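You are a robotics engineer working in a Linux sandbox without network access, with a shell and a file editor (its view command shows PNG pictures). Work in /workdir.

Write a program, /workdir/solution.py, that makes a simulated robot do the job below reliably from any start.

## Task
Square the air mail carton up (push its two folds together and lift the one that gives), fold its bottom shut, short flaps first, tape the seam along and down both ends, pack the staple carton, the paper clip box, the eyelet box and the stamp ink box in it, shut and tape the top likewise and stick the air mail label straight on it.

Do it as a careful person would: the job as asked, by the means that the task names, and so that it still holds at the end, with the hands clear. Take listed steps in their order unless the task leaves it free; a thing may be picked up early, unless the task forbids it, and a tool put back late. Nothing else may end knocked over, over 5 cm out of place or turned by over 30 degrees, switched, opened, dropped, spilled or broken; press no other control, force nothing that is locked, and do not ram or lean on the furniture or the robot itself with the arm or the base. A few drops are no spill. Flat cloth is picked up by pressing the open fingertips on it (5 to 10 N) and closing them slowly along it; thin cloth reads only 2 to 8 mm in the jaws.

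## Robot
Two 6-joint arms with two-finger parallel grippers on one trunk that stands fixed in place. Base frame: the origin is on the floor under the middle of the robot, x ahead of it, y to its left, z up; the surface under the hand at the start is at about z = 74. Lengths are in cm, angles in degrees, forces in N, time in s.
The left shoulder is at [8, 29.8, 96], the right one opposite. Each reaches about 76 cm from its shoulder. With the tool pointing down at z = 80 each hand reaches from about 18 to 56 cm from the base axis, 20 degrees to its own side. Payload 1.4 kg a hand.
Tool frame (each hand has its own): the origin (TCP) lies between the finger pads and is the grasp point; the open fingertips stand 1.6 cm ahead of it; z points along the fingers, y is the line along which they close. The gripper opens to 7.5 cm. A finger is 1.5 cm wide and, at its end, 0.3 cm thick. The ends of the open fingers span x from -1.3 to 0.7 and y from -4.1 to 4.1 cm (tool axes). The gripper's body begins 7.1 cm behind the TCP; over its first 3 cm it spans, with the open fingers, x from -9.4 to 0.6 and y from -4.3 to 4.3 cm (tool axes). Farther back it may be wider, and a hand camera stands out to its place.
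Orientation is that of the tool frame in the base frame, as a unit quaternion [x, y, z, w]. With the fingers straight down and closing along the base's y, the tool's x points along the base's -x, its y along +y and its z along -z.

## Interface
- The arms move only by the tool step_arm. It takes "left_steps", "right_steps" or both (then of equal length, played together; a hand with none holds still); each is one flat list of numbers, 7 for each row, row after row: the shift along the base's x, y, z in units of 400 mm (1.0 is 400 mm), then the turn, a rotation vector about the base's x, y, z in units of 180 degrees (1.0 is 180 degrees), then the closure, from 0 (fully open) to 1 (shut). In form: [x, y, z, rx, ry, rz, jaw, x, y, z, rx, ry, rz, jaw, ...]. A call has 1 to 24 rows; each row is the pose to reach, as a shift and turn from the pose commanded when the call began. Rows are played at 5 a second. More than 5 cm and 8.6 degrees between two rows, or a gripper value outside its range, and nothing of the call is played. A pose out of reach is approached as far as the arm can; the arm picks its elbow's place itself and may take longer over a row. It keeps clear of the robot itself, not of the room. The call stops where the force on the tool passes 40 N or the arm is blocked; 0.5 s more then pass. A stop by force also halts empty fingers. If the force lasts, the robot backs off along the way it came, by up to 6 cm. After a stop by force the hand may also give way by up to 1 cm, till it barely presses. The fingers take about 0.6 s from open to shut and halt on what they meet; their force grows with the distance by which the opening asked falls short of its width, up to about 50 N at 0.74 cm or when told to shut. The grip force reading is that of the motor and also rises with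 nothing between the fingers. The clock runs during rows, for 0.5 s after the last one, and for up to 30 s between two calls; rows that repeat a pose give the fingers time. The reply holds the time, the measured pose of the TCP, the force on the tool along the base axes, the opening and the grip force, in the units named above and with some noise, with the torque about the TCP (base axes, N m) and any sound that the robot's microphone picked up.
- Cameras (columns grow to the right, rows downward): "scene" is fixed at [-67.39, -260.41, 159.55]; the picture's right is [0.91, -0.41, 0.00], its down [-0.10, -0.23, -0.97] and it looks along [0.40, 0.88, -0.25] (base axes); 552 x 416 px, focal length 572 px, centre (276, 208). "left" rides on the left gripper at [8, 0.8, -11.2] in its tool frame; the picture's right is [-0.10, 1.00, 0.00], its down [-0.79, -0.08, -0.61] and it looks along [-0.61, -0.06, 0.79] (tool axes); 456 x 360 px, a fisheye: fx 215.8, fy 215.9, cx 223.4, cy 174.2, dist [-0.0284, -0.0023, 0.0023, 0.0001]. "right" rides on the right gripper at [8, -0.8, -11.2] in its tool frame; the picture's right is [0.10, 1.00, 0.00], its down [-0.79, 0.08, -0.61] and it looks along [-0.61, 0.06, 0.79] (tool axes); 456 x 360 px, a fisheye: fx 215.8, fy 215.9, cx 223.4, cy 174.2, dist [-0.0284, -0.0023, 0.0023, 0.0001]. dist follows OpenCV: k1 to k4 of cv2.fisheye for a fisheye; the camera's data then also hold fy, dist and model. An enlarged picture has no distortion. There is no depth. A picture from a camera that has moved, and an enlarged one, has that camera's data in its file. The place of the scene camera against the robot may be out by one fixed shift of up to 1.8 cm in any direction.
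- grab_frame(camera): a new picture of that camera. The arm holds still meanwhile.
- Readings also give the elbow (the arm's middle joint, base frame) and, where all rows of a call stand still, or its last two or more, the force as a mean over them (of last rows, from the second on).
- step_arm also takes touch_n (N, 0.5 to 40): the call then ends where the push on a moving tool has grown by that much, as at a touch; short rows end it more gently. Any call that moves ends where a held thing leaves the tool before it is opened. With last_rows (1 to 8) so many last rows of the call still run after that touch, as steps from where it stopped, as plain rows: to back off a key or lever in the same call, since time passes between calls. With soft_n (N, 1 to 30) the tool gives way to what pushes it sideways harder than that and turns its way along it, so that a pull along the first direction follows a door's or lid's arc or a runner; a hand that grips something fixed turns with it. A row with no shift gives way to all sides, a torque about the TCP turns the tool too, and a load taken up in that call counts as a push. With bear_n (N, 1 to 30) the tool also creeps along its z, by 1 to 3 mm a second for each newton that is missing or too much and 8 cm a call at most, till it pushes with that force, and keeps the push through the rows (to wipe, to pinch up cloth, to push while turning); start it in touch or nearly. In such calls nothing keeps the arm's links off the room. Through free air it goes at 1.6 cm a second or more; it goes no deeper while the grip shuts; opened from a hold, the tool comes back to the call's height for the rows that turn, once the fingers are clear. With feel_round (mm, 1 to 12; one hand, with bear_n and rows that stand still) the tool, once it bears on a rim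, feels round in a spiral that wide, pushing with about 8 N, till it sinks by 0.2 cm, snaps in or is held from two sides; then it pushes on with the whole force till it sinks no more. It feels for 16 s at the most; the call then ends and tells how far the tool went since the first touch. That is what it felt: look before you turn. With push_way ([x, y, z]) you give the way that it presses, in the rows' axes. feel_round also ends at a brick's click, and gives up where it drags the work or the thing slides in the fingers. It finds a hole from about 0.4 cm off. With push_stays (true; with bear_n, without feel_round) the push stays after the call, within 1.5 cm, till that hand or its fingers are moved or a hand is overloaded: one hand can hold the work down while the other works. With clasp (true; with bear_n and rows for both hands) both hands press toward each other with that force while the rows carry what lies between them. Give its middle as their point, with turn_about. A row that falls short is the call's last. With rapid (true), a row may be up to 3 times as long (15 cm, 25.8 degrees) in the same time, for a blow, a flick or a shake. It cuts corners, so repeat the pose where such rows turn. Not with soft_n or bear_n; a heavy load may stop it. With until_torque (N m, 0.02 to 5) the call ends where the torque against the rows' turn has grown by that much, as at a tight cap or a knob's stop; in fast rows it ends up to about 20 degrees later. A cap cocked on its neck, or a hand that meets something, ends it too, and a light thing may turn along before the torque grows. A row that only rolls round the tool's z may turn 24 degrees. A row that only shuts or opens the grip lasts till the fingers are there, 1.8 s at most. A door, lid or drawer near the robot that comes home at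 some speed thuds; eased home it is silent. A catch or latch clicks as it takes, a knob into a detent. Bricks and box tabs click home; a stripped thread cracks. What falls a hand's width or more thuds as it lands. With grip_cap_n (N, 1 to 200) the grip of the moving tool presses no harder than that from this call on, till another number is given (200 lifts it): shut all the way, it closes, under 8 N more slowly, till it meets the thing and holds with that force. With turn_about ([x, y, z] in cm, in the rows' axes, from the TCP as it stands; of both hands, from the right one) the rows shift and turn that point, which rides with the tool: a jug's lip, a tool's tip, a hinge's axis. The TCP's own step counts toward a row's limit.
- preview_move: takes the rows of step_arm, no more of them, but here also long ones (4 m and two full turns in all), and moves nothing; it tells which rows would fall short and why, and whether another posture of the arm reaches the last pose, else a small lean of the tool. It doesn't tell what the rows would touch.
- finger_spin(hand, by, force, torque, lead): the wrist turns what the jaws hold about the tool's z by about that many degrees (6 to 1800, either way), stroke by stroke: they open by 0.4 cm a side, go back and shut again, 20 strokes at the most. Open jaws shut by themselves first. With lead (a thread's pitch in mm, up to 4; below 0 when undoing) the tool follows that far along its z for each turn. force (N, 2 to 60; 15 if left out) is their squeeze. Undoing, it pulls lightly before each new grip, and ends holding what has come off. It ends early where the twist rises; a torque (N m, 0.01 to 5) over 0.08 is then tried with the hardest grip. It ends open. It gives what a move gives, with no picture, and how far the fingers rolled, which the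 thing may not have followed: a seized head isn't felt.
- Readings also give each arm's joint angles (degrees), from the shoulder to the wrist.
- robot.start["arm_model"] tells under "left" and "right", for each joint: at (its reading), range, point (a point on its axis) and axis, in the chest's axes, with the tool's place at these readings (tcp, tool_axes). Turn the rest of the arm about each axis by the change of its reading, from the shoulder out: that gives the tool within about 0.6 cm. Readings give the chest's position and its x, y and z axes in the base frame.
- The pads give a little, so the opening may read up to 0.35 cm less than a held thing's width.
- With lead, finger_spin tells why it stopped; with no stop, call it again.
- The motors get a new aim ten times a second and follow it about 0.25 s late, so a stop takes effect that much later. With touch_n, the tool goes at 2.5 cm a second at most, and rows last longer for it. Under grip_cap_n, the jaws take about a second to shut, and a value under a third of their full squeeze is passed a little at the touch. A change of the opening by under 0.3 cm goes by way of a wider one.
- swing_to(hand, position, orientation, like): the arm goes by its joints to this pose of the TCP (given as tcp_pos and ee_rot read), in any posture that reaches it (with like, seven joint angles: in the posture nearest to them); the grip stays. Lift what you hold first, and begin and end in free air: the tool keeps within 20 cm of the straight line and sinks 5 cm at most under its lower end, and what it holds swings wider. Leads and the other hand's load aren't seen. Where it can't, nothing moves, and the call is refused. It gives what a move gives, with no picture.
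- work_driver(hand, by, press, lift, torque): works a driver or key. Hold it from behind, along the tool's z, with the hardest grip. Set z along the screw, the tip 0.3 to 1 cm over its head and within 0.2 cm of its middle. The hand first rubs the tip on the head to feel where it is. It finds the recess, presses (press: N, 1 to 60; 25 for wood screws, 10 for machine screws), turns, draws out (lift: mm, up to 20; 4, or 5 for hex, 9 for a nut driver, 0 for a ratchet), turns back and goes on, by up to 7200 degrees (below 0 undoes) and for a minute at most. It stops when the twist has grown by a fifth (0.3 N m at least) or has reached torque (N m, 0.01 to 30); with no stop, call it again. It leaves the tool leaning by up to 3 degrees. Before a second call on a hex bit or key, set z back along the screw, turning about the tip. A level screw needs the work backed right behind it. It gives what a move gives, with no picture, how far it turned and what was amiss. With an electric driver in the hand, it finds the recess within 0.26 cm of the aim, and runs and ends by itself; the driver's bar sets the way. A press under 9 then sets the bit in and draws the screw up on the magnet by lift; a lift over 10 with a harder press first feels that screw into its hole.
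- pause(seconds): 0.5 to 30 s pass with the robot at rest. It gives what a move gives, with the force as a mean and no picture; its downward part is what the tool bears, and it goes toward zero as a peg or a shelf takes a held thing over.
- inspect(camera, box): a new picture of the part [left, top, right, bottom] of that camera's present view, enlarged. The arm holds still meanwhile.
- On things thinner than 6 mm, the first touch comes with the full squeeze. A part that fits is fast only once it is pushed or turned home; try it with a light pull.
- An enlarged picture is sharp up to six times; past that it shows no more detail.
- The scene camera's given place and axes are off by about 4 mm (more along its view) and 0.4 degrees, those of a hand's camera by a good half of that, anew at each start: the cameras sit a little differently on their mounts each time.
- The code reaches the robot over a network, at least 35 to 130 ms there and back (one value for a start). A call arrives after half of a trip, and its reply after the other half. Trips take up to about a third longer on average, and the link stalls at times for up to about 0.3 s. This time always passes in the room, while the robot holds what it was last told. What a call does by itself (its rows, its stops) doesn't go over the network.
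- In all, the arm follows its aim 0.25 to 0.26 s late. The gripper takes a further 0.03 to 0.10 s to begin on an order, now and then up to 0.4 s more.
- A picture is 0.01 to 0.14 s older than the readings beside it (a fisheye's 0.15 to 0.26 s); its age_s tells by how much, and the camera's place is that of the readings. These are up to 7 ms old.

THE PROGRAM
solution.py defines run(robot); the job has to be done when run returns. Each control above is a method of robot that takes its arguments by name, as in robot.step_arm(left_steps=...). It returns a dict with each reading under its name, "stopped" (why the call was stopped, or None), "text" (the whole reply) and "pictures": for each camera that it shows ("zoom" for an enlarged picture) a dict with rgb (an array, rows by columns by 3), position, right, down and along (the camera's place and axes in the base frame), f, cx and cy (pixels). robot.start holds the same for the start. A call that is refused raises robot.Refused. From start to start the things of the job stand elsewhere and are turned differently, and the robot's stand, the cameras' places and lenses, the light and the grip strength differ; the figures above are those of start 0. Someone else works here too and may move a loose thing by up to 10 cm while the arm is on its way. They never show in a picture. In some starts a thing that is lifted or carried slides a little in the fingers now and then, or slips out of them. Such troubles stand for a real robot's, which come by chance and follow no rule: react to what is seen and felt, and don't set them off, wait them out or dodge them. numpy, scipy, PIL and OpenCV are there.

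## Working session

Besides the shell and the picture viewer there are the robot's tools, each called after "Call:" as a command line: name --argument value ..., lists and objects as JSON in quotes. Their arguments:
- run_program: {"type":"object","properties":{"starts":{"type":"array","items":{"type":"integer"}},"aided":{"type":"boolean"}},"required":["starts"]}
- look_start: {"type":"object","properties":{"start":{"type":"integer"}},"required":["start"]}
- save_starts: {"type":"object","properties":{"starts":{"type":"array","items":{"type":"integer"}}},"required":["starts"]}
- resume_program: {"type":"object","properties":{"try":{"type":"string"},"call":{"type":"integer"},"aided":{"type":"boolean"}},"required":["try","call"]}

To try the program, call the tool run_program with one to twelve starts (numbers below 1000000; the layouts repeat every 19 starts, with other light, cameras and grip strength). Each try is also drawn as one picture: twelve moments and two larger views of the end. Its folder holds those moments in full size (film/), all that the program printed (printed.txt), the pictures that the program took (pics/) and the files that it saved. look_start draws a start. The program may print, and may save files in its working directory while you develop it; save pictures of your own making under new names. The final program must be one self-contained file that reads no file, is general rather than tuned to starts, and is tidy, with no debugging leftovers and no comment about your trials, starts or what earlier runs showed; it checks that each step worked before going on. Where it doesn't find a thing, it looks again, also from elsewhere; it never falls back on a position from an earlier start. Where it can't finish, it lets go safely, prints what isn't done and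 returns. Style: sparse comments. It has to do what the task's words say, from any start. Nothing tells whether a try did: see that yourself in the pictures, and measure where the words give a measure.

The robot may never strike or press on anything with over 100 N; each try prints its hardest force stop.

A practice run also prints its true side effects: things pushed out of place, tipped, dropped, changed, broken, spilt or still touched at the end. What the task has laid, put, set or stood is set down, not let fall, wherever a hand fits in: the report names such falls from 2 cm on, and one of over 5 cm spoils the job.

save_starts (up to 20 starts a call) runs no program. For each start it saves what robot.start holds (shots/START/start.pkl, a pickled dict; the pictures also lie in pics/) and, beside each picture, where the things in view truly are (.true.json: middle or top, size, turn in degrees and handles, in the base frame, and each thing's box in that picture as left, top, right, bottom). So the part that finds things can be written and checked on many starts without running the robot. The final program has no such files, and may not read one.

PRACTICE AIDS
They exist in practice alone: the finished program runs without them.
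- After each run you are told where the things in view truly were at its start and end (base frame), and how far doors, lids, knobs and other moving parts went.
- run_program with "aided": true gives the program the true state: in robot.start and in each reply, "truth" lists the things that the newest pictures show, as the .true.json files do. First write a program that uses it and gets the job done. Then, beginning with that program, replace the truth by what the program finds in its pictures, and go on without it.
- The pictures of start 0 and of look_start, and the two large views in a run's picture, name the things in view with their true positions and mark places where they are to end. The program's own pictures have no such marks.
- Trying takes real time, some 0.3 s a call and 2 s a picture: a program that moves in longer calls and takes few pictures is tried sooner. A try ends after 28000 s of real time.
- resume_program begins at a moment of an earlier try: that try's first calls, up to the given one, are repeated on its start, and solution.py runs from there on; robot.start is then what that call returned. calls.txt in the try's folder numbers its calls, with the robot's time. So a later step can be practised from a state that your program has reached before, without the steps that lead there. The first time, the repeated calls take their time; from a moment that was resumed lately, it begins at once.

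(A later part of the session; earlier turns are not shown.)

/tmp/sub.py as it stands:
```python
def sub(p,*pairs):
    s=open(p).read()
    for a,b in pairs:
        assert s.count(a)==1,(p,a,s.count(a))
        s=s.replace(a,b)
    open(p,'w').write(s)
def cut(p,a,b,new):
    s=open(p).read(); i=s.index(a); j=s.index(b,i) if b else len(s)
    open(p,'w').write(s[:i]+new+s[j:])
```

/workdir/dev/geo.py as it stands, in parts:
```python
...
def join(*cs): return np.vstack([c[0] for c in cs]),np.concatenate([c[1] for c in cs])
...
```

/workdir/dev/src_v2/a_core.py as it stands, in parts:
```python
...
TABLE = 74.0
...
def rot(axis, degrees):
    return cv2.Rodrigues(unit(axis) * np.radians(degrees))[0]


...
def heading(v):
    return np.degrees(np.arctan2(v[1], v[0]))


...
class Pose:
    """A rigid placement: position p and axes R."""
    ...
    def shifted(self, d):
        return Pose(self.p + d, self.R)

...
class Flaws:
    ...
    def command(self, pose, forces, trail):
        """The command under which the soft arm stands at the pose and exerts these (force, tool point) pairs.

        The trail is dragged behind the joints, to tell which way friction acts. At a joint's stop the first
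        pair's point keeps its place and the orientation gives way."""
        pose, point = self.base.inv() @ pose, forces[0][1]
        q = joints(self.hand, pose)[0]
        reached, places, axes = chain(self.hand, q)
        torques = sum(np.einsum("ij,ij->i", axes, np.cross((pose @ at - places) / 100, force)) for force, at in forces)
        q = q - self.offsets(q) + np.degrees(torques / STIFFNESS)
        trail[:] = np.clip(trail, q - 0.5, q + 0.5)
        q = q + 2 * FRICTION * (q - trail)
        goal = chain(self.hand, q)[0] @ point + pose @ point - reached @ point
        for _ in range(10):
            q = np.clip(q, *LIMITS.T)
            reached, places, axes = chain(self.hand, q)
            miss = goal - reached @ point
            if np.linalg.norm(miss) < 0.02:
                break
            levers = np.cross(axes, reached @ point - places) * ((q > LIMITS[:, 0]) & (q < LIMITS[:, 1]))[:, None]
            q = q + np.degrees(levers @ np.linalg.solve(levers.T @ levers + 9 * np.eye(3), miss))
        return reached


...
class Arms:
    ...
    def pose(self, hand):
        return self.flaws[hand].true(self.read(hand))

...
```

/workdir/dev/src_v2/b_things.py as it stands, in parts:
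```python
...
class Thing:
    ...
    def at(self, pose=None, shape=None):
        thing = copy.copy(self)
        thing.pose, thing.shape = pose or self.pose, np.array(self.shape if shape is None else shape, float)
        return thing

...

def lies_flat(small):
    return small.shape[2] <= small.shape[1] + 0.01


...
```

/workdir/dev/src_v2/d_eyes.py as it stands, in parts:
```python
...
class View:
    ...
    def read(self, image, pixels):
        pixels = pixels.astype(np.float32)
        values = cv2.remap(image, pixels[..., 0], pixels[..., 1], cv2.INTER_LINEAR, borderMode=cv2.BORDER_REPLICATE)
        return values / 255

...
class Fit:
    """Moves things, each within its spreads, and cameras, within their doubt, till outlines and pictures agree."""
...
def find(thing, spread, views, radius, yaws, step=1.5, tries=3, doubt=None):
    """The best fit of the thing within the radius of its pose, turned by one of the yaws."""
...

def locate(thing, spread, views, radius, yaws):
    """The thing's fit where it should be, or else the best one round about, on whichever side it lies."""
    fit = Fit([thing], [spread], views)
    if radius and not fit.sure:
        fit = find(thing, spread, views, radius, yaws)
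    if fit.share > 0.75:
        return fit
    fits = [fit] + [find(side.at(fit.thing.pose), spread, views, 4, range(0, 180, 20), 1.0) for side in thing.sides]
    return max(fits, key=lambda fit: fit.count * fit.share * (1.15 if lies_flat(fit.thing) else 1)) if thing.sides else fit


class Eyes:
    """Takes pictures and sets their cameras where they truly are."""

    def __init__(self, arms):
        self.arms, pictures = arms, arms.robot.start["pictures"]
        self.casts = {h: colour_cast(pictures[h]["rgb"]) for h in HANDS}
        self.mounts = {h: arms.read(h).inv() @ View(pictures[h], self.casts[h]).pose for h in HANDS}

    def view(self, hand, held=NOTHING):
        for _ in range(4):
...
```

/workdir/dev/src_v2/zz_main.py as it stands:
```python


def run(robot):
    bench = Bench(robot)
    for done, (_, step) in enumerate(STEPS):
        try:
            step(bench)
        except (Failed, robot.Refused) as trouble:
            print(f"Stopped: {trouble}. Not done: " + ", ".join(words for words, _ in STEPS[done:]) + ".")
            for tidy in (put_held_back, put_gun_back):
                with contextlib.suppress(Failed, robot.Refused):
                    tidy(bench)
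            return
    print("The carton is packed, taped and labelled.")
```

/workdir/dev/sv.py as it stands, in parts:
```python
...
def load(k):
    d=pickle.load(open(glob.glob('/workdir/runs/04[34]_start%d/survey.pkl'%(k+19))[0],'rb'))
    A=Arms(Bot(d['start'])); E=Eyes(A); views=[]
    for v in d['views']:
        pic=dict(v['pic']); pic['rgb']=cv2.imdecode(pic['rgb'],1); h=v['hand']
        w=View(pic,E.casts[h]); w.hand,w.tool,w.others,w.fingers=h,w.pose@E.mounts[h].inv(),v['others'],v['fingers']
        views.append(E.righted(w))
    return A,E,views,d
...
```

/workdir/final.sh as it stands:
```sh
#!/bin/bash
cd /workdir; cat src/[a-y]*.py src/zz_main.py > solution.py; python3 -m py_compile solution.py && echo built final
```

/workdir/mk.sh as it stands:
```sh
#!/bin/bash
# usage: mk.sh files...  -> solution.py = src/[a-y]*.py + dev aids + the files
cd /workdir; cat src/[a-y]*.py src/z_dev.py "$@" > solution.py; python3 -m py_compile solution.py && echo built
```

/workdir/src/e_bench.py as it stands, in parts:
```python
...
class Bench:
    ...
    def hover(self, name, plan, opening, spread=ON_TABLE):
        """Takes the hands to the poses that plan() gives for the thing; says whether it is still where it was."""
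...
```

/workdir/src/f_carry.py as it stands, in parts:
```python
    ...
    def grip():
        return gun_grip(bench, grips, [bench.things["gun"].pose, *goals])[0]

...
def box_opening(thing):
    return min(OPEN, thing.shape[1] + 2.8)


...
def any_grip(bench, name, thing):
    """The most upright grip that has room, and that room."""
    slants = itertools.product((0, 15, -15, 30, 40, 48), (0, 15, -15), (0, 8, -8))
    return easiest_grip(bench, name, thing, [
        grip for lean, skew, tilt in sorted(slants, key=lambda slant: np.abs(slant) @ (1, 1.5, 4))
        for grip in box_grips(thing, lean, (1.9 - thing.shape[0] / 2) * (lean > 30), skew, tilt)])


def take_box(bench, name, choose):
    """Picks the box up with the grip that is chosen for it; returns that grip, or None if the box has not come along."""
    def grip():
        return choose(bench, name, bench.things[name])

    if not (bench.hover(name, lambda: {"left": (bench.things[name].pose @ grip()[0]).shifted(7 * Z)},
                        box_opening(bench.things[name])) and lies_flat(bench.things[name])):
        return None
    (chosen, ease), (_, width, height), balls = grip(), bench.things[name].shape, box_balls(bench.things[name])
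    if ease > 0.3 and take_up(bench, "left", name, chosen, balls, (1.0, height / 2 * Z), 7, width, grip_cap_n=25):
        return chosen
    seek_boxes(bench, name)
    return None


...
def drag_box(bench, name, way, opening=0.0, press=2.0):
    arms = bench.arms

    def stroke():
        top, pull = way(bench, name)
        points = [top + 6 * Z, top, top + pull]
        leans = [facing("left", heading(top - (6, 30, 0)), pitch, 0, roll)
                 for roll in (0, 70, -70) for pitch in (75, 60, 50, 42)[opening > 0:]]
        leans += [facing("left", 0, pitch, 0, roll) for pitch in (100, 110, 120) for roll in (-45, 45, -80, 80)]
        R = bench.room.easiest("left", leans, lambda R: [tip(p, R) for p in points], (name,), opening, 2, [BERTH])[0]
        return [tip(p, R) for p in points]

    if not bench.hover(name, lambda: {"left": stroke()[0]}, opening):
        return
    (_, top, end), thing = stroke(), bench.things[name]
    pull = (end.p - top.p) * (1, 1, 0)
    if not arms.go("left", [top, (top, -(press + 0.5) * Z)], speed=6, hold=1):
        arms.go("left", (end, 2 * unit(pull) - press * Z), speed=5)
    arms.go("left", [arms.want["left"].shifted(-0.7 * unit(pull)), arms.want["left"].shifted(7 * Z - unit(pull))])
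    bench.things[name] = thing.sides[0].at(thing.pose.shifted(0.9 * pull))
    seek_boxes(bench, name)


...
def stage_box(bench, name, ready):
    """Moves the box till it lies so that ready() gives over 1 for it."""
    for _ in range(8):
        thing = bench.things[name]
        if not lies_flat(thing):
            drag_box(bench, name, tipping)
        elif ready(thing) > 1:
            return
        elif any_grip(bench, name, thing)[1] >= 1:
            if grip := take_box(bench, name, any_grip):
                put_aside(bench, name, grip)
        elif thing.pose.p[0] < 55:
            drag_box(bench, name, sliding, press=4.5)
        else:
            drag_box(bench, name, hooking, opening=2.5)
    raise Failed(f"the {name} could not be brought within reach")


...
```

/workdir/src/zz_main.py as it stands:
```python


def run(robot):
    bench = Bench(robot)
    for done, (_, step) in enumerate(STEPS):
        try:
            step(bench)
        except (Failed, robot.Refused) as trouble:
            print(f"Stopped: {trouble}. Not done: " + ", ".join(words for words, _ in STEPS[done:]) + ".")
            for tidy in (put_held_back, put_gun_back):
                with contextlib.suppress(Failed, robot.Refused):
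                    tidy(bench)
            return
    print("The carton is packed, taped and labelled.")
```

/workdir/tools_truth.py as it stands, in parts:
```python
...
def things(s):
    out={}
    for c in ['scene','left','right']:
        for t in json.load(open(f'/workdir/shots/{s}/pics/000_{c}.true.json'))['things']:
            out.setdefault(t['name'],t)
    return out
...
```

```bash
cd /workdir; ./final.sh; cat > /tmp/q.py <<'E'
import pickle,numpy as np
D=pickle.load(open('/tmp/p0.pkl','rb'))+pickle.load(open('/tmp/p1.pkl','rb'))
for d in D:
    if abs(d['dz'])<.15: continue
    f=d['fits']
    print(d['run'][-2:],d['n'],d['b'][:3],'dz%.1f near%.1f'%(d['dz'],d['near']),' | '.join('%.2f %3d e%.1f'%(x[0],x[1],np.linalg.norm(x[2])) for x in f),'t%.0f z%.1f'%(f[4][3],f[4][4]))
E
python /tmp/q.py; cat dev/sv.py | head -60
```

```text
built final
19 87 eye dz1.9 near4.3 0.37  11 e1.9 | 0.24   8 e1.5 | 0.38  13 e0.8 | 0.57  17 e1.3 | 0.76  22 e1.2 t18 z3.0
22 101 pap dz3.4 near1.7 0.39  15 e4.8 | 0.31  11 e2.6 | 0.26  10 e1.7 | 0.72  28 e0.4 | 0.77  30 e0.4 t6 z3.3
22 120 pap dz3.4 near1.8 0.42  16 e4.8 | 0.46  17 e2.4 | 0.26  10 e1.6 | 0.76  31 e0.4 | 0.77  30 e0.5 t5 z3.3
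22 140 pap dz1.6 near6.1 0.26  10 e3.1 | 0.37  14 e0.5 | 0.33  13 e2.3 | 0.38  15 e1.8 | 0.82  28 e0.9 t50 z1.7
22 183 eye dz1.3 near12.8 0.31  10 e2.0 | 0.60  21 e1.1 | 0.56  19 e0.3 | 0.35  12 e0.5 | 0.35  12 e2.1 t3 z2.8
22 268 eye dz3.0 near0.9 0.57  21 e3.4 | 0.32  11 e2.7 | 0.37  13 e1.8 | 0.90  38 e0.2 | 0.95  37 e0.2 t4 z3.0
22 325 eye dz3.0 near0.9 0.00   0 e51.3 | 0.00   0 e51.3 | 0.00   0 e51.2 | 0.00   0 e52.1 | 0.00   0 e52.1 t0 z2.8
35 110 eye dz3.0 near2.4 0.33  11 e3.3 | 0.38  13 e2.5 | 0.46  16 e1.9 | 0.81  29 e0.6 | 0.81  30 e0.6 t8 z2.7
35 123 eye dz3.0 near2.3 0.47  14 e3.6 | 0.34  11 e2.4 | 0.32  11 e1.9 | 0.71  25 e0.4 | 0.79  27 e0.5 t6 z3.0
35 134 eye dz3.0 near2.3 0.43  13 e3.8 | 0.35  11 e3.1 | 0.31  10 e1.9 | 0.74  23 e0.5 | 0.81  25 e0.4 t6 z2.8
35 239 pap dz3.0 near2.4 0.50  19 e3.8 | 0.32  12 e1.9 | 0.23   9 e1.2 | 0.68  26 e0.8 | 0.77  30 e0.5 t8 z2.9
35 256 pap dz3.0 near2.4 0.53  20 e3.7 | 0.39  15 e1.9 | 0.22   8 e2.2 | 0.70  26 e0.5 | 0.76  29 e0.5 t7 z2.8
35 268 pap dz3.0 near2.3 0.53  20 e3.9 | 0.39  15 e2.0 | 0.26  10 e1.2 | 0.66  25 e0.8 | 0.76  29 e0.6 t6 z2.7
35 331 sta dz1.7 near4.2 0.39  14 e1.9 | 0.44  17 e1.0 | 0.23   9 e2.1 | 0.46  19 e1.9 | 0.66  25 e0.8 t24 z2.2
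35 344 sta dz1.5 near4.8 0.37  13 e1.9 | 0.37  14 e0.9 | 0.25  10 e1.3 | 0.35  14 e2.0 | 0.58  22 e0.9 t25 z1.9
35 436 pap dz2.8 near1.7 0.41  16 e3.7 | 0.47  17 e2.0 | 0.25   9 e2.6 | 0.66  25 e0.4 | 0.62  23 e0.3 t9 z2.9
35 458 pap dz1.3 near6.0 0.51  20 e1.7 | 0.84  32 e0.5 | 0.34  13 e2.1 | 0.55  22 e1.4 | 0.75  27 e1.8 t17 z2.7
35 500 eye dz3.0 near2.9 0.48  15 e3.6 | 0.36  12 e2.8 | 0.36  12 e1.8 | 0.79  26 e0.5 | 0.82  27 e0.5 t5 z3.0
35 537 eye dz1.6 near6.8 0.28   9 e2.1 | 0.39  13 e1.5 | 0.41  15 e2.4 | 0.44  15 e1.2 | 0.94  29 e0.7 t48 z2.1
26 109 eye dz3.0 near2.7 0.32  11 e3.2 | 0.38  13 e2.5 | 0.44  15 e1.7 | 0.77  27 e0.4 | 0.81  29 e0.3 t5 z3.0
26 122 eye dz0.6 near6.4 0.38  12 e0.6 | 0.57  20 e0.1 | 0.41  14 e1.4 | 0.41  15 e1.7 | 0.55  17 e0.9 t52 z1.9
26 149 sta dz2.8 near1.1 0.50  22 e3.0 | 0.36  16 e2.1 | 0.23  10 e1.6 | 0.75  36 e0.3 | 0.72  34 e0.3 t9 z2.9
26 168 sta dz0.7 near3.4 0.51  23 e0.7 | 0.61  25 e0.4 | 0.24  10 e2.7 | 0.44  20 e1.3 | 0.76  31 e0.4 t53 z1.4
26 168 eye dz0.6 near3.4 0.47  17 e0.8 | 0.58  19 e0.4 | 0.50  17 e1.3 | 0.32  11 e2.3 | 0.38  14 e0.4 t10 z1.0
26 177 eye dz0.6 near5.8 0.49  17 e0.8 | 0.65  22 e0.4 | 0.41  14 e1.4 | 0.47  18 e1.3 | 0.57  20 e1.4 t3 z1.5
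26 185 eye dz0.6 near12.1 0.50  18 e0.7 | 0.66  23 e0.4 | 0.46  16 e2.1 | 0.39  15 e1.4 | 0.57  21 e1.2 t3 z1.3
26 193 eye dz0.6 near11.5 0.46  17 e0.7 | 0.60  21 e0.3 | 0.40  14 e2.1 | 0.39  15 e1.6 | 0.39  15 e1.6 t1 z1.8
26 261 pap dz2.8 near1.5 0.44  15 e3.0 | 0.31  11 e1.6 | 0.28  10 e2.5 | 0.71  25 e0.3 | 0.88  29 e0.5 t15 z2.4
26 283 pap dz2.8 near1.7 0.46  13 e3.1 | 0.34  11 e2.6 | 0.25   8 e2.9 | 0.67  20 e0.9 | 0.81  21 e0.5 t18 z2.4
26 298 pap dz2.4 near2.9 0.60   6 e13.8 | 0.39   7 e8.2 | 0.36   5 e8.8 | 0.33   6 e6.8 | 0.39   7 e7.2 t2 z1.8
26 312 pap dz2.4 near2.9 0.00   0 e66.0 | 0.00   0 e66.0 | 0.00   0 e65.9 | 0.00   0 e66.9 | 0.00   0 e66.9 t0 z2.8
26 315 pap dz2.4 near2.9 0.42   5 e10.8 | 0.50   6 e6.5 | 0.36   5 e7.5 | 0.69   9 e4.1 | 0.60   6 e4.8 t14 z2.4
26 319 pap dz2.4 near2.9 0.50   5 e12.3 | 0.43   9 e7.6 | 0.21   4 e9.8 | 0.35   7 e5.2 | 0.30   6 e5.9 t2 z2.2
26 325 pap dz2.4 near2.9 0.00   0 e66.0 | 0.00   0 e66.0 | 0.00   0 e65.9 | 0.00   0 e66.9 | 0.00   0 e66.9 t0 z2.8
26 328 pap dz2.4 near2.9 0.50   5 e8.8 | 0.50   6 e3.4 | 0.29   4 e8.8 | 0.43   6 e1.8 | 0.56   5 e3.1 t6 z2.5
28 137 sta dz1.8 near5.1 0.57  26 e1.9 | 0.57  26 e1.9 | 0.27  11 e1.5 | 0.58  26 e0.8 | 0.69  31 e0.6 t13 z1.2
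33 98 pap dz2.8 near1.1 0.53  16 e4.5 | 0.39  12 e2.2 | 0.23   8 e1.6 | 0.71  22 e0.5 | 0.71  22 e0.4 t6 z2.6
33 135 pap dz1.7 near4.8 0.47  18 e1.9 | 0.41  15 e0.5 | 0.24   9 e1.5 | 0.45  17 e1.5 | 0.74  28 e0.7 t20 z1.8
33 150 pap dz1.3 near7.2 0.29  11 e2.1 | 0.54  19 e0.4 | 0.26  10 e2.2 | 0.30  11 e1.2 | 0.63  22 e1.5 t50 z1.7
33 215 sta dz2.4 near2.4 0.56  19 e3.2 | 0.53  19 e2.2 | 0.17   7 e2.5 | 0.61  25 e0.6 | 0.65  22 e0.9 t10 z1.9
33 228 sta dz2.0 near4.1 0.32  13 e2.5 | 0.41  17 e1.5 | 0.24  10 e1.5 | 0.33  13 e0.8 | 0.62  25 e0.5 t18 z2.3
33 255 sta dz0.9 near5.8 0.50  23 e0.9 | 0.50  23 e0.9 | 0.20   9 e3.1 | 0.57  26 e0.6 | 0.69  31 e0.5 t29 z1.3
33 306 pap dz1.3 near4.8 0.58  14 e4.6 | 0.61  17 e0.6 | 0.34  10 e1.4 | 0.44  11 e2.1 | 0.46  13 e1.0 t14 z2.4
33 352 eye dz2.4 near2.1 0.38   6 e3.0 | 0.37   7 e2.6 | 0.43   9 e2.6 | 0.60   9 e1.1 | 0.50   8 e1.5 t4 z3.8
33 383 eye dz1.5 near4.0 0.32   7 e2.4 | 0.36   9 e1.3 | 0.41   9 e0.8 | 0.35   8 e1.2 | 0.50  11 e0.5 t6 z1.6
33 401 eye dz1.3 near6.4 0.39   9 e3.7 | 0.56  18 e1.3 | 0.57  17 e0.5 | 0.46  11 e2.6 | 0.38   9 e3.0 t5 z3.4
33 506 pap dz5.6 near11.9 0.93  38 e6.6 | 0.39  17 e5.5 | 0.42  16 e4.9 | 0.90  37 e6.2 | 0.95  39 e6.3 t5 z0.3
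import sys,glob,pickle,time
for f in sorted(glob.glob('/workdir/src/[a-y]*.py')): exec(compile(open(f).read(),f,'exec'))
np.set_printoptions(precision=2,suppress=True,linewidth=220)
def true_things(T):
    out={}
    t=T['inside']; y=t['yaw']
    R=np.column_stack([flat(y+180),Z,flat(y+90)])
    out['carton']=CARTON.at(Pose(vec(*t['top'][:2],74.38+7)+4.5*flat(y+90),R),[T['left wall']['now']]+[0]*8)
    t=T['blue tape gun']; R=rot(Z,t['yaw']); out['gun']=GUN.at(Pose(vec(*t['centre'])+R@vec(14.25,-5.3,0),R))
    t=T['air mail label']; out['label']=LABEL.at(Pose(t['centre'],rot(Z,t['yaw']+90)))
    for n in BOXES:
        if n in T: t=T[n]; out[n]=small_box(n).at(Pose((*t['centre'][:2],74),rot(Z,t['yaw'])))
    return out
class Bot:
    def __init__(s,start): s.start=start
def load(k):
    d=pickle.load(open(glob.glob('/workdir/runs/04[34]_start%d/survey.pkl'%(k+19))[0],'rb'))
    A=Arms(Bot(d['start'])); E=Eyes(A); views=[]
    for v in d['views']:
        pic=dict(v['pic']); pic['rgb']=cv2.imdecode(pic['rgb'],1); h=v['hand']
        w=View(pic,E.casts[h]); w.hand,w.tool,w.others,w.fingers=h,w.pose@E.mounts[h].inv(),v['others'],v['fingers']
        views.append(E.righted(w))
    return A,E,views,d
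def draw(v,things,reach=4,k=2):
    im=cv2.resize(v.rgb.astype(np.uint8)[:,:,::-1],None,fx=k,fy=k,interpolation=cv2.INTER_CUBIC)
    for t in things:
        w,l,P,o=v.outline(t.colours,t.boxes(),4)
        if not len(w): continue
        e=v.edges(t.colours[w],P,o,reach)
        for p,x in zip(v.pixels(P),e): cv2.circle(im,tuple(int(a) for a in ((p+.5)*k-.5)*16),16,(0,255,0) if abs(x)<1.2 else (255,0,255) if np.isnan(x) else (0,0,255) if x>99 else (0,255,255),-1,cv2.LINE_AA,4)
    return im
def sheet(ims,cols,name='/workdir/pics/m.png'):
    ims=list(ims); ims+=[ims[0]*0]*(-len(ims)%cols)
    cv2.imwrite(name,np.vstack([np.hstack(ims[i:i+cols]) for i in range(0,len(ims),cols)]))
def load2(k):
    A,E,V,d=load(k); th,fl=pickle.load(open('/workdir/dev/sv/sv%d.pkl'%k,'rb')); A.flaws={h:Flaws(h,fl[h]) for h in HANDS}
    return A,E,[E.righted(v) for v in V],d,{n:(Pose(p,R),s) for n,p,R,s in th}
PAL={"table":(120,80,40),"card":(90,150,200),"orange":(0,120,255),"yellow":(0,255,255),"green":(0,200,0),"purple":(200,0,150),"red":(0,0,255),"blue":(255,0,0),"white":(255,255,255),"black":(30,30,30)}
def classes(v):
    im=np.full(v.rgb.shape,128,np.uint8)
    for n,c in PAL.items(): im[v.masks[n]>0]=c
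    return im
def crop(im,v,p,r=60,k=1):
    u=(v.pixels(np.array(p,float))*k).astype(int); im=np.pad(im,((2000,2000),(2000,2000),(0,0))) if False else cv2.copyMakeBorder(im,r*k,r*k,r*k,r*k,0)
    u=np.clip(u,0,np.array(im.shape[1::-1])-2*r*k); return im[u[1]:u[1]+2*r*k,u[0]:u[0]+2*r*k]
def _unpack(o):
    if isinstance(o,tuple) and o and isinstance(o[0],str):
        if o[0]=="__pose__": return Pose(o[1],o[2])
        if o[0]=="__flaws__": return Flaws(o[1],o[2])
        if o[0]=="__thing__": return (FLAT_CARTON if o[3]=="carton" and o[2][0]<20 else {"carton":CARTON,"gun":GUN,"label":LABEL,"poster":POSTER,**{n:small_box(n) for n in BOXES}}[o[3]]).at(_unpack(o[1]),o[2])
    if isinstance(o,dict): return {k:_unpack(v) for k,v in o.items()}
    if isinstance(o,(list,tuple)): return type(o)(_unpack(v) for v in o)
    return o
def wfiles(run,pat='*'): return sorted(glob.glob('/workdir/runs/%s/w_%s.pkl'%(run,pat)))
def wload(f):
    d=_unpack(pickle.load(open(f,'rb'))); v=View(dict(d['lens'],rgb=cv2.imdecode(d['lens']['rgb'],1)),d['cast'],d['balls']); v.pose=d['pose']; v.hand=d['hand']; v.d=d; v.name=f.split('/')[-1][2:-4]; v.run=f.split('/')[-2]
    return v
def show(v,k=1,txt=None):
    im=cv2.resize(v.rgb[:,:,::-1],None,fx=k,fy=k,interpolation=cv2.INTER_CUBIC); cv2.putText(im,txt or v.run[4:]+' '+v.name,(2,12),0,.42,(0,255,255),1); return im
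```

```bash
cd /workdir; cat > /tmp/e.py <<'E'
exec(open('/tmp/sub.py').read())
sub('src/b_things.py',('''def lies_flat(small):
    return small.shape[2] <= small.shape[1] + 0.01
''','''def on_edge(small):
    return small.shape[2] > small.shape[1] + 0.01


def leans(small):
    return small.pose.R[2, 2] < 0.97


def perched(small):
    return leans(small) or small.pose.p[2] > TABLE + 1


def grounded(pose):
    return Pose((*pose.p[:2], TABLE), rot(Z, heading(pose.R[:, 0])))
'''))
cut('src/d_eyes.py','def locate(','class Eyes','''def locate(thing, spread, views, radius, yaws):
    """The thing's fit where it should be, or else the best one round about: of a box, on edge or on another one too."""
    fit = Fit([thing], [spread], views)
    if radius and not fit.sure:
        fit = find(thing, spread, views, radius, yaws)
    if fit.share > 0.75 or not thing.sides:
        return fit

    def tried(side, rise=0.0, spread=spread):
        return find(side.at(grounded(fit.thing.pose).shifted(rise * Z)), spread, views, 5, range(0, 180, 20), 1.0)

    fits = [fit] + [tried(side) for side in thing.sides]
    if len(views) > 1:
        stacked, free = (tried(thing.sides[0], 2.8, spread) for spread in ((3, 3, 1, 0, 0, 10), (3, 3, 1.5, 15, 15, 10)))
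        fits += [stacked] * int(stacked.thing.pose.p[2] > TABLE + 1.8) + [free] * int(leans(free.thing))
    return max(fits, key=lambda fit: fit.count * fit.share * (
        0.55 if leans(fit.thing) else 0.8 if on_edge(fit.thing) else 0.85 if perched(fit.thing) else 1))


''')
sub('src/f_carry.py',
('''    if not (bench.hover(name, lambda: {"left": (bench.things[name].pose @ grip()[0]).shifted(7 * Z)},
                        box_opening(bench.things[name])) and lies_flat(bench.things[name])):
        return None
''','''    if not bench.hover(name, lambda: {"left": (bench.things[name].pose @ grip()[0]).shifted(7 * Z)},
                       box_opening(bench.things[name])) or on_edge(bench.things[name]) or leans(bench.things[name]):
        return None
'''),
('''thing.sides[0].at(thing.pose.shifted(0.9 * pull))''','''thing.sides[0].at(grounded(thing.pose).shifted(0.9 * pull))'''),
('''    for _ in range(8):
        thing = bench.things[name]
        if not lies_flat(thing):
            drag_box(bench, name, tipping)
        elif ready(thing) > 1:
            return
        elif any_grip(bench, name, thing)[1] >= 1:
''','''    for _ in range(10):
        thing = bench.things[name]
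        if on_edge(thing):
            drag_box(bench, name, tipping)
        elif not perched(thing) and ready(thing) > 1:
            return
        elif not leans(thing) and any_grip(bench, name, thing)[1] >= 1:
'''),
('''        elif thing.pose.p[0] < 55:''','''        elif thing.pose.p[0] < 55 or perched(thing):'''))
E
python /tmp/e.py; grep -n "lies_flat" src/*.py dev/r5.py dev/dry.py; cat src/a_core.py | sed -n 1,80p
```

```text
"""Erect, tape, pack, shut and label an air mail carton with two arms."""
import contextlib
import copy
import functools
import itertools

import cv2
import numpy as np
from scipy.linalg import block_diag
from scipy.spatial.distance import cdist
from scipy.spatial.transform import Rotation

X, Y, Z = np.eye(3)
HANDS = ("left", "right")
SIDE = {"left": 1.0, "right": -1.0}
OTHER = {"left": "right", "right": "left"}
TABLE = 74.0


class Failed(Exception):
    """A step that did not work and cannot be mended."""


def vec(*a):
    return np.array(a, float)


def unit(v):
    v = np.asarray(v, float)
    return v / np.linalg.norm(v)


def rot(axis, degrees):
    return cv2.Rodrigues(unit(axis) * np.radians(degrees))[0]


def turn(rotation_vector):
    return cv2.Rodrigues(np.radians(rotation_vector))[0]


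def rotvec(R):
    return Rotation.from_matrix(R).as_rotvec(degrees=True)


def wrap(angle, period=360.0):
    return (angle + period / 2) % period - period / 2


def heading(v):
    return np.degrees(np.arctan2(v[1], v[0]))


def flat(degrees):
    return vec(np.cos(np.radians(degrees)), np.sin(np.radians(degrees)), 0)


def frame(z, x):
    """Axes with z as given and x as near as possible to the given one."""
    z = unit(z)
    x = unit(x - z * np.dot(x, z))
    return np.column_stack([x, np.cross(z, x), z])


def down(yaw=0.0, lean=0.0):
    """Fingers down with the camera behind them; a lean lifts the tips toward the yaw."""
    return rot(Z, yaw) @ rot(Y, -lean) @ frame(-Z, -X)


class Pose:
    """A rigid placement: position p and axes R."""

    def __init__(self, p=(0, 0, 0), R=np.eye(3)):
        self.p, self.R = np.array(p, float), np.array(R, float)

    def __matmul__(self, other):
        if isinstance(other, Pose):
            return Pose(self.p + self.R @ other.p, self.R @ other.R)
        return self.p + np.asarray(other, float) @ self.R.T

    def inv(self):
```

```bash
cd /workdir; ./mk.sh dev/r5.py
```

```text
built
```

Call:
run_program --starts '[19,22,28,35,26,33]' --aided true

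```text
start 19: the program ran to its end; ended at 713 s after 527 calls; force stops 0; side effects: ac staples was dropped, not set down; staple carton was let fall 8 cm into its place; eyelet box was let fall 4 cm into its place; picture: runs/060_start19/film.png
truly, at the start (base frame, cm): air mail carton middle [40.4, 1.4, 74.2], turned -58.0 degrees; staple carton middle [49.0, 23.6, 75.5], turned -156.0 degrees; air mail carton inside top [36.6, -1.0, 81.3], turned -58.0 degrees; paper clip box middle [36.1, 44.4, 75.2], turned -136.0 degrees; eyelet box middle [49.4, 41.7, 75.4], turned 97.0 degrees; stamp ink box middle [58.1, 33.5, 75.7], turned -85.0 degrees; air mail label middle [56.2, -54.6, 81.5], turned -69.0 degrees; air mail carton left bottom flap middle [31.6, 0.0, 74.8], turned to 0.0 degrees (shut 90.0, open 0.0); air mail carton front bottom flap middle [33.1, -3.2, 74.2], turned to 0.0 degrees (shut 90.0, open 0.0); air mail carton back bottom flap middle [40.5, -15.0, 75.1], turned to 0.0 degrees (shut 90.0, open 0.0); air mail carton left wall middle [38.6, 4.4, 74.8], turned to 2.0 degrees (shut 90.0, open 0.0); air mail carton right bottom flap middle [42.7, -17.8, 74.4], turned to -0.0 degrees (shut 90.0, open 0.0); air mail carton back wall middle [47.8, -10.5, 75.1], turned to 178.0 degrees (shut 90.0, open 0.0); air mail carton right wall middle [49.7, -13.5, 74.4], turned to 2.0 degrees (shut 90.0, open 0.0); air mail carton left top flap middle [45.6, 8.7, 74.8], turned to 0.0 degrees (shut 90.0, open 0.0); air mail carton front top flap middle [47.8, 5.9, 74.2], turned to 0.0 degrees (shut 90.0, open 0.0)
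truly, at the end (base frame, cm): 
truly, parts that move: air mail carton left bottom flap turns from 90 (shut) to 0 (open) degrees: 0 at the start, 0 to 0 on the way, 0 at the end; air mail carton front bottom flap turns from 90 (shut) to 0 (open) degrees: 0 at the start, 0 to 0 on the way, 0 at the end; air mail carton back bottom flap turns from 90 (shut) to 0 (open) degrees: 0 at the start, 0 to 0 on the way, 0 at the end; air mail carton left wall turns from 90 (shut) to 0 (open) degrees: 2 at the start, 2 to 2 on the way, 2 at the end; air mail carton right bottom flap turns from 90 (shut) to 0 (open) degrees: -0 at the start, -0 to -0 on the way, -0 at the end; air mail carton back wall turns from 90 (shut) to 0 (open) degrees: 178 at the start, 178 to 178 on the way, 178 at the end; air mail carton right wall turns from 90 (shut) to 0 (open) degrees: 2 at the start, 2 to 2 on the way, 2 at the end; air mail carton left top flap turns from 90 (shut) to 0 (open) degrees: 0 at the start, 0 to 0 on the way, 0 at the end

start 22: the program ran to its end; ended at 541 s after 424 calls; force stops 0; side effects: staple carton was let fall 3 cm into its place; eyelet box was let fall 4 cm into its place; picture: runs/060_start22/film.png
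truly, at the start (base frame, cm): staple carton middle [55.9, 44.6, 75.5], turned -71.0 degrees; air mail carton inside top [51.3, 5.8, 81.3], turned -138.0 degrees; paper clip box middle [34.8, 41.2, 75.2], turned -31.0 degrees; eyelet box middle [31.6, 26.9, 75.4], turned 94.0 degrees; stamp ink box middle [63.4, 28.2, 75.7], turned -180.0 degrees; air mail label middle [58.5, -50.0, 81.5], turned -90.0 degrees; air mail carton back bottom flap middle [38.1, -0.4, 75.1], turned to 0.0 degrees (shut 90.0, open 0.0); air mail carton right wall middle [41.2, -9.2, 74.4], turned to 2.0 degrees (shut 90.0, open 0.0); air mail carton back wall middle [43.8, -6.9, 75.1], turned to 178.0 degrees (shut 90.0, open 0.0); air mail carton right top flap middle [46.7, -15.3, 74.4], turned to -0.0 degrees (shut 90.0, open 0.0); air mail carton back top flap middle [49.6, -13.3, 75.1], turned to 0.0 degrees (shut 90.0, open 0.0); air mail carton front bottom flap middle [48.5, 8.9, 74.2], turned to 0.0 degrees (shut 90.0, open 0.0); air mail carton left bottom flap middle [51.4, 10.9, 74.8], turned to 0.0 degrees (shut 90.0, open 0.0); air mail carton left wall middle [56.9, 4.8, 74.8], turned to 2.0 degrees (shut 90.0, open 0.0); blue tape gun middle [44.9, -36.6, 76.9], turned 10.0 degrees; air mail carton front top flap middle [60.0, -4.0, 74.2], turned to 0.0 degrees (shut 90.0, open 0.0)
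truly, at the end (base frame, cm): staple carton middle [40.2, 40.7, 75.5], turned 177.0 degrees; air mail carton inside top [51.3, 5.8, 81.3], turned -138.0 degrees; paper clip box middle [52.1, 36.7, 75.2], turned -7.0 degrees; eyelet box middle [47.8, 28.9, 75.4], turned -32.0 degrees; stamp ink box middle [34.0, 30.6, 75.7], turned 3.0 degrees; air mail label middle [58.5, -50.0, 81.5], turned -90.0 degrees; blue tape gun middle [35.9, -43.1, 76.9], turned 50.0 degrees; air mail carton right top flap middle [46.7, -15.3, 74.4], turned to -0.0 degrees (shut 90.0, open 0.0); air mail carton right wall middle [41.2, -9.2, 74.4], turned to 2.0 degrees (shut 90.0, open 0.0); air mail carton back top flap middle [49.6, -13.3, 75.1], turned to 0.0 degrees (shut 90.0, open 0.0); air mail carton back wall middle [43.8, -6.9, 75.1], turned to 178.0 degrees (shut 90.0, open 0.0); air mail carton right bottom flap middle [35.7, -3.0, 74.4], turned to -0.0 degrees (shut 90.0, open 0.0); air mail carton left bottom flap middle [51.4, 10.9, 74.8], turned to 0.0 degrees (shut 90.0, open 0.0); air mail carton front bottom flap middle [48.5, 8.9, 74.2], turned to 0.0 degrees (shut 90.0, open 0.0); air mail carton back bottom flap middle [38.1, -0.4, 75.1], turned to 0.0 degrees (shut 90.0, open 0.0); label feeder middle [61.1, -50.0, 77.7], turned -90.0 degrees
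truly, parts that move: air mail carton back bottom flap turns from 90 (shut) to 0 (open) degrees: 0 at the start, 0 to 0 on the way, 0 at the end; air mail carton right wall turns from 90 (shut) to 0 (open) degrees: 2 at the start, 2 to 2 on the way, 2 at the end; air mail carton back wall turns from 90 (shut) to 0 (open) degrees: 178 at the start, 178 to 178 on the way, 178 at the end; air mail carton right top flap turns from 90 (shut) to 0 (open) degrees: -0 at the start, -0 to -0 on the way, -0 at the end; air mail carton back top flap turns from 90 (shut) to 0 (open) degrees: 0 at the start, 0 to 0 on the way, 0 at the end; air mail carton front bottom flap turns from 90 (shut) to 0 (open) degrees: 0 at the start, 0 to 0 on the way, 0 at the end; air mail carton left bottom flap turns from 90 (shut) to 0 (open) degrees: 0 at the start, 0 to 0 on the way, 0 at the end; air mail carton left wall turns from 90 (shut) to 0 (open) degrees: 2 at the start, 2 to 2 on the way, 2 at the end

start 28: the program ran to its end; ended at 199 s after 152 calls; force stops 0; side effects: ac ink on the floor; ac ink was dropped, not set down; staple carton was let fall 5 cm into its place; picture: runs/060_start28/film.png
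truly, at the start (base frame, cm): air mail carton middle [47.9, 2.1, 74.2], turned -77.0 degrees; staple carton middle [45.9, 19.0, 75.5], turned 29.0 degrees; air mail carton inside top [43.5, 1.1, 81.3], turned -77.0 degrees; paper clip box middle [61.3, 25.3, 75.2], turned -172.0 degrees; eyelet box middle [73.9, 23.0, 75.4], turned 3.0 degrees; stamp ink box middle [49.0, 47.8, 75.7], turned 71.0 degrees; air mail label middle [76.5, -45.4, 81.5], turned -125.0 degrees; air mail carton back bottom flap middle [42.8, -13.5, 75.1], turned to 0.0 degrees (shut 90.0, open 0.0); air mail carton front bottom flap middle [39.5, 0.1, 74.2], turned to 0.0 degrees (shut 90.0, open 0.0); air mail carton right bottom flap middle [43.9, -16.8, 74.4], turned to -0.0 degrees (shut 90.0, open 0.0); air mail carton left bottom flap middle [39.0, 3.6, 74.8], turned to 0.0 degrees (shut 90.0, open 0.0); air mail carton left wall middle [47.1, 5.5, 74.8], turned to 2.0 degrees (shut 90.0, open 0.0); air mail carton back wall middle [51.1, -11.5, 75.1], turned to 178.0 degrees (shut 90.0, open 0.0); air mail carton right wall middle [52.0, -14.9, 74.4], turned to 2.0 degrees (shut 90.0, open 0.0); air mail carton left top flap middle [55.1, 7.5, 74.8], turned to 0.0 degrees (shut 90.0, open 0.0); air mail carton back top flap middle [59.5, -9.5, 75.1], turned to 0.0 degrees (shut 90.0, open 0.0)
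truly, at the end (base frame, cm): air mail carton middle [47.9, 2.1, 74.2], turned -77.0 degrees; staple carton middle [48.8, 36.4, 75.5], turned -107.0 degrees; air mail carton inside top [43.5, 1.1, 81.3], turned -77.0 degrees; paper clip box middle [39.0, 42.6, 75.2], turned -159.0 degrees; eyelet box middle [44.9, 52.5, 75.4], turned 31.0 degrees; stamp ink box middle [20.9, 42.1, 1.7], turned 90.0 degrees; air mail label middle [76.5, -45.4, 81.5], turned -125.0 degrees; air mail carton back bottom flap middle [42.8, -13.5, 75.1], turned to 0.0 degrees (shut 90.0, open 0.0); blue tape gun middle [34.3, -42.6, 76.9], turned 43.0 degrees; air mail carton right bottom flap middle [43.9, -16.8, 74.4], turned to -0.0 degrees (shut 90.0, open 0.0); air mail carton left bottom flap middle [39.0, 3.6, 74.8], turned to 0.0 degrees (shut 90.0, open 0.0); air mail carton front bottom flap middle [39.5, 0.1, 74.2], turned to 0.0 degrees (shut 90.0, open 0.0); air mail carton left wall middle [47.1, 5.5, 74.8], turned to 2.0 degrees (shut 90.0, open 0.0); air mail carton back wall middle [51.1, -11.5, 75.1], turned to 178.0 degrees (shut 90.0, open 0.0); air mail carton right wall middle [52.0, -14.9, 74.4], turned to 2.0 degrees (shut 90.0, open 0.0); air mail carton left top flap middle [55.1, 7.5, 74.8], turned to 0.0 degrees (shut 90.0, open 0.0)
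truly, parts that move: air mail carton back bottom flap turns from 90 (shut) to 0 (open) degrees: 0 at the start, 0 to 0 on the way, 0 at the end; air mail carton front bottom flap turns from 90 (shut) to 0 (open) degrees: 0 at the start, 0 to 0 on the way, 0 at the end; air mail carton right bottom flap turns from 90 (shut) to 0 (open) degrees: -0 at the start, -0 to -0 on the way, -0 at the end; air mail carton left bottom flap turns from 90 (shut) to 0 (open) degrees: 0 at the start, 0 to 0 on the way, 0 at the end; air mail carton left wall turns from 90 (shut) to 0 (open) degrees: 2 at the start, 2 to 2 on the way, 2 at the end; air mail carton back wall turns from 90 (shut) to 0 (open) degrees: 178 at the start, 178 to 178 on the way, 178 at the end; air mail carton right wall turns from 90 (shut) to 0 (open) degrees: 2 at the start, 2 to 2 on the way, 2 at the end; air mail carton left top flap turns from 90 (shut) to 0 (open) degrees: 0 at the start, 0 to 0 on the way, 0 at the end

start 35: the program ran to its end; ended at 497 s after 367 calls; force stops 0; side effects: staple carton was let fall 5 cm into its place; picture: runs/060_start35/film.png
truly, at the start (base frame, cm): air mail carton middle [38.9, 4.5, 74.2], turned -80.0 degrees; staple carton middle [62.9, 28.4, 75.5], turned 180.0 degrees; air mail carton inside top [34.5, 3.7, 81.3], turned -80.0 degrees; paper clip box middle [49.2, 22.0, 75.2], turned 11.0 degrees; eyelet box middle [55.6, 40.8, 75.4], turned -86.0 degrees; stamp ink box middle [67.7, 17.1, 75.7], turned 90.0 degrees; air mail label middle [68.0, -34.3, 81.5], turned -63.0 degrees; air mail carton back bottom flap middle [33.0, -10.8, 75.1], turned to 0.0 degrees (shut 90.0, open 0.0); air mail carton right bottom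 flap middle [34.0, -14.2, 74.4], turned to -0.0 degrees (shut 90.0, open 0.0); air mail carton back wall middle [41.5, -9.3, 75.1], turned to 178.0 degrees (shut 90.0, open 0.0); air mail carton front bottom flap middle [30.4, 2.9, 74.2], turned to 0.0 degrees (shut 90.0, open 0.0); air mail carton left bottom flap middle [30.2, 6.5, 74.8], turned to 0.0 degrees (shut 90.0, open 0.0); air mail carton back top flap middle [50.0, -7.7, 75.1], turned to 0.0 degrees (shut 90.0, open 0.0); air mail carton left wall middle [38.3, 8.0, 74.8], turned to 2.0 degrees (shut 90.0, open 0.0); blue tape gun middle [43.6, -27.6, 76.9], turned 5.0 degrees; air mail carton front top flap middle [47.4, 6.1, 74.2], turned to 0.0 degrees (shut 90.0, open 0.0)
truly, at the end (base frame, cm): air mail carton middle [38.9, 4.5, 74.2], turned -80.0 degrees; staple carton middle [47.5, 32.9, 75.5], turned 139.0 degrees; air mail carton inside top [34.5, 3.7, 81.3], turned -80.0 degrees; paper clip box middle [46.0, 54.6, 75.2], turned 47.0 degrees; eyelet box middle [57.9, 43.5, 75.4], turned 28.0 degrees; stamp ink box middle [33.9, 32.7, 75.7], turned 5.0 degrees; air mail label middle [68.0, -34.3, 81.5], turned -63.0 degrees; blue tape gun middle [35.3, -42.8, 76.9], turned 49.0 degrees; air mail carton right bottom flap middle [34.0, -14.2, 74.4], turned to -0.0 degrees (shut 90.0, open 0.0); air mail carton back bottom flap middle [33.0, -10.8, 75.1], turned to 0.0 degrees (shut 90.0, open 0.0); air mail carton right wall middle [42.1, -12.7, 74.4], turned to 2.0 degrees (shut 90.0, open 0.0); air mail carton left bottom flap middle [30.2, 6.5, 74.8], turned to 0.0 degrees (shut 90.0, open 0.0); air mail carton left wall middle [38.3, 8.0, 74.8], turned to 2.0 degrees (shut 90.0, open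 0.0); air mail carton back wall middle [41.5, -9.3, 75.1], turned to 178.0 degrees (shut 90.0, open 0.0); air mail carton left top flap middle [46.4, 9.5, 74.8], turned to 0.0 degrees (shut 90.0, open 0.0); air mail carton front bottom flap middle [30.4, 2.9, 74.2], turned to 0.0 degrees (shut 90.0, open 0.0)
truly, parts that move: air mail carton back bottom flap turns from 90 (shut) to 0 (open) degrees: 0 at the start, 0 to 0 on the way, 0 at the end; air mail carton right bottom flap turns from 90 (shut) to 0 (open) degrees: -0 at the start, -0 to -0 on the way, -0 at the end; air mail carton back wall turns from 90 (shut) to 0 (open) degrees: 178 at the start, 178 to 178 on the way, 178 at the end; air mail carton front bottom flap turns from 90 (shut) to 0 (open) degrees: 0 at the start, 0 to 0 on the way, 0 at the end; air mail carton left bottom flap turns from 90 (shut) to 0 (open) degrees: 0 at the start, 0 to 0 on the way, 0 at the end; air mail carton back top flap turns from 90 (shut) to 0 (open) degrees: 0 at the start, 0 to 0 on the way, 0 at the end; air mail carton left wall turns from 90 (shut) to 0 (open) degrees: 2 at the start, 2 to 2 on the way, 2 at the end; air mail carton front top flap turns from 90 (shut) to 0 (open) degrees: 0 at the start, 0 to 0 on the way, 0 at the end

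start 26: the program ran to its end; ended at 581 s after 437 calls; force stops 0; side effects: ac staples was dropped, not set down; ac clips was dropped, not set down; staple carton was let fall 6 cm into its place; paper clip box was let fall 6 cm into its place; stamp ink box was let fall 4 cm into its place; picture: runs/060_start26/film.png
truly, at the start (base frame, cm): air mail carton middle [30.6, 7.4, 74.2], turned -72.0 degrees; staple carton middle [29.7, 23.6, 75.5], turned -3.0 degrees; air mail carton inside top [26.4, 6.0, 81.3], turned -72.0 degrees; paper clip box middle [55.7, 38.8, 75.2], turned 129.0 degrees; eyelet box middle [45.7, 25.7, 75.4], turned 149.0 degrees; stamp ink box middle [43.5, 36.2, 75.7], turned -28.0 degrees; air mail label middle [58.0, -39.7, 81.5], turned -103.0 degrees; air mail carton back bottom flap middle [26.8, -8.5, 75.1], turned to 0.0 degrees (shut 90.0, open 0.0); air mail carton left top flap middle [37.4, 13.4, 74.8], turned to 0.0 degrees (shut 90.0, open 0.0); air mail carton back wall middle [35.0, -5.8, 75.1], turned to 178.0 degrees (shut 90.0, open 0.0); air mail carton front bottom flap middle [22.4, 4.7, 74.2], turned to 0.0 degrees (shut 90.0, open 0.0); air mail carton front top flap middle [38.8, 10.1, 74.2], turned to 0.0 degrees (shut 90.0, open 0.0); air mail carton left wall middle [29.5, 10.8, 74.8], turned to 2.0 degrees (shut 90.0, open 0.0); air mail carton left bottom flap middle [21.7, 8.2, 74.8], turned to 0.0 degrees (shut 90.0, open 0.0); air mail carton back top flap middle [43.2, -3.1, 75.1], turned to 0.0 degrees (shut 90.0, open 0.0); blue tape gun middle [34.3, -27.3, 76.9], turned 12.0 degrees
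truly, at the end (base frame, cm): 
truly, parts that move: air mail carton back bottom flap turns from 90 (shut) to 0 (open) degrees: 0 at the start, 0 to 0 on the way, 0 at the end; air mail carton left top flap turns from 90 (shut) to 0 (open) degrees: 0 at the start, 0 to 0 on the way, 0 at the end; air mail carton back wall turns from 90 (shut) to 0 (open) degrees: 178 at the start, 178 to 178 on the way, 178 at the end; air mail carton front bottom flap turns from 90 (shut) to 0 (open) degrees: 0 at the start, 0 to 0 on the way, 0 at the end; air mail carton front top flap turns from 90 (shut) to 0 (open) degrees: 0 at the start, 0 to 0 on the way, 0 at the end; air mail carton left wall turns from 90 (shut) to 0 (open) degrees: 2 at the start, 2 to 2 on the way, 2 at the end; air mail carton left bottom flap turns from 90 (shut) to 0 (open) degrees: 0 at the start, 0 to 0 on the way, 0 at the end; air mail carton back top flap turns from 90 (shut) to 0 (open) degrees: 0 at the start, 0 to 0 on the way, 0 at the end

start 33: the program ran to its end; ended at 578 s after 420 calls; force stops 0; side effects: ac clips was dropped, not set down; staple carton was let fall 3 cm into its place; paper clip box was let fall 7 cm into its place; picture: runs/060_start33/film.png
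truly, at the start (base frame, cm): air mail carton middle [40.5, 12.9, 74.2], turned 9.0 degrees; staple carton middle [40.3, 33.8, 75.5], turned 138.0 degrees; air mail carton inside top [41.2, 8.5, 81.3], turned 9.0 degrees; paper clip box middle [47.9, 49.9, 75.2], turned -19.0 degrees; eyelet box middle [57.3, 40.4, 75.4], turned 151.0 degrees; stamp ink box middle [68.6, 34.4, 75.7], turned -130.0 degrees; air mail label middle [69.7, -32.7, 81.5], turned -111.0 degrees; air mail carton left top flap middle [35.7, 20.5, 74.8], turned to 0.0 degrees (shut 90.0, open 0.0); air mail carton left bottom flap middle [38.3, 4.2, 74.8], turned to 0.0 degrees (shut 90.0, open 0.0); air mail carton front top flap middle [39.1, 21.5, 74.2], turned to 0.0 degrees (shut 90.0, open 0.0); air mail carton front bottom flap middle [41.8, 4.4, 74.2], turned to 0.0 degrees (shut 90.0, open 0.0); air mail carton left wall middle [37.0, 12.4, 74.8], turned to 2.0 degrees (shut 90.0, open 0.0); air mail carton back top flap middle [52.9, 23.6, 75.1], turned to 0.0 degrees (shut 90.0, open 0.0); air mail carton back wall middle [54.3, 15.1, 75.1], turned to 178.0 degrees (shut 90.0, open 0.0); air mail carton back bottom flap middle [55.6, 6.6, 75.1], turned to 0.0 degrees (shut 90.0, open 0.0); blue tape gun middle [47.0, -25.4, 76.9], turned 3.0 degrees
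truly, at the end (base frame, cm): 
truly, parts that move: air mail carton left top flap turns from 90 (shut) to 0 (open) degrees: 0 at the start, 0 to 0 on the way, 0 at the end; air mail carton left bottom flap turns from 90 (shut) to 0 (open) degrees: 0 at the start, 0 to 0 on the way, 0 at the end; air mail carton front top flap turns from 90 (shut) to 0 (open) degrees: 0 at the start, 0 to 0.1 on the way, 0 at the end; air mail carton front bottom flap turns from 90 (shut) to 0 (open) degrees: 0 at the start, 0 to 0 on the way, 0 at the end; air mail carton left wall turns from 90 (shut) to 0 (open) degrees: 2 at the start, 2 to 2 on the way, 2 at the end; air mail carton back top flap turns from 90 (shut) to 0 (open) degrees: 0 at the start, 0 to 0.6 on the way, 0.6 at the end; air mail carton back wall turns from 90 (shut) to 0 (open) degrees: 178 at the start, 178 to 178 on the way, 178 at the end; air mail carton back bottom flap turns from 90 (shut) to 0 (open) degrees: 0 at the start, 0 to 0 on the way, 0 at the end
```

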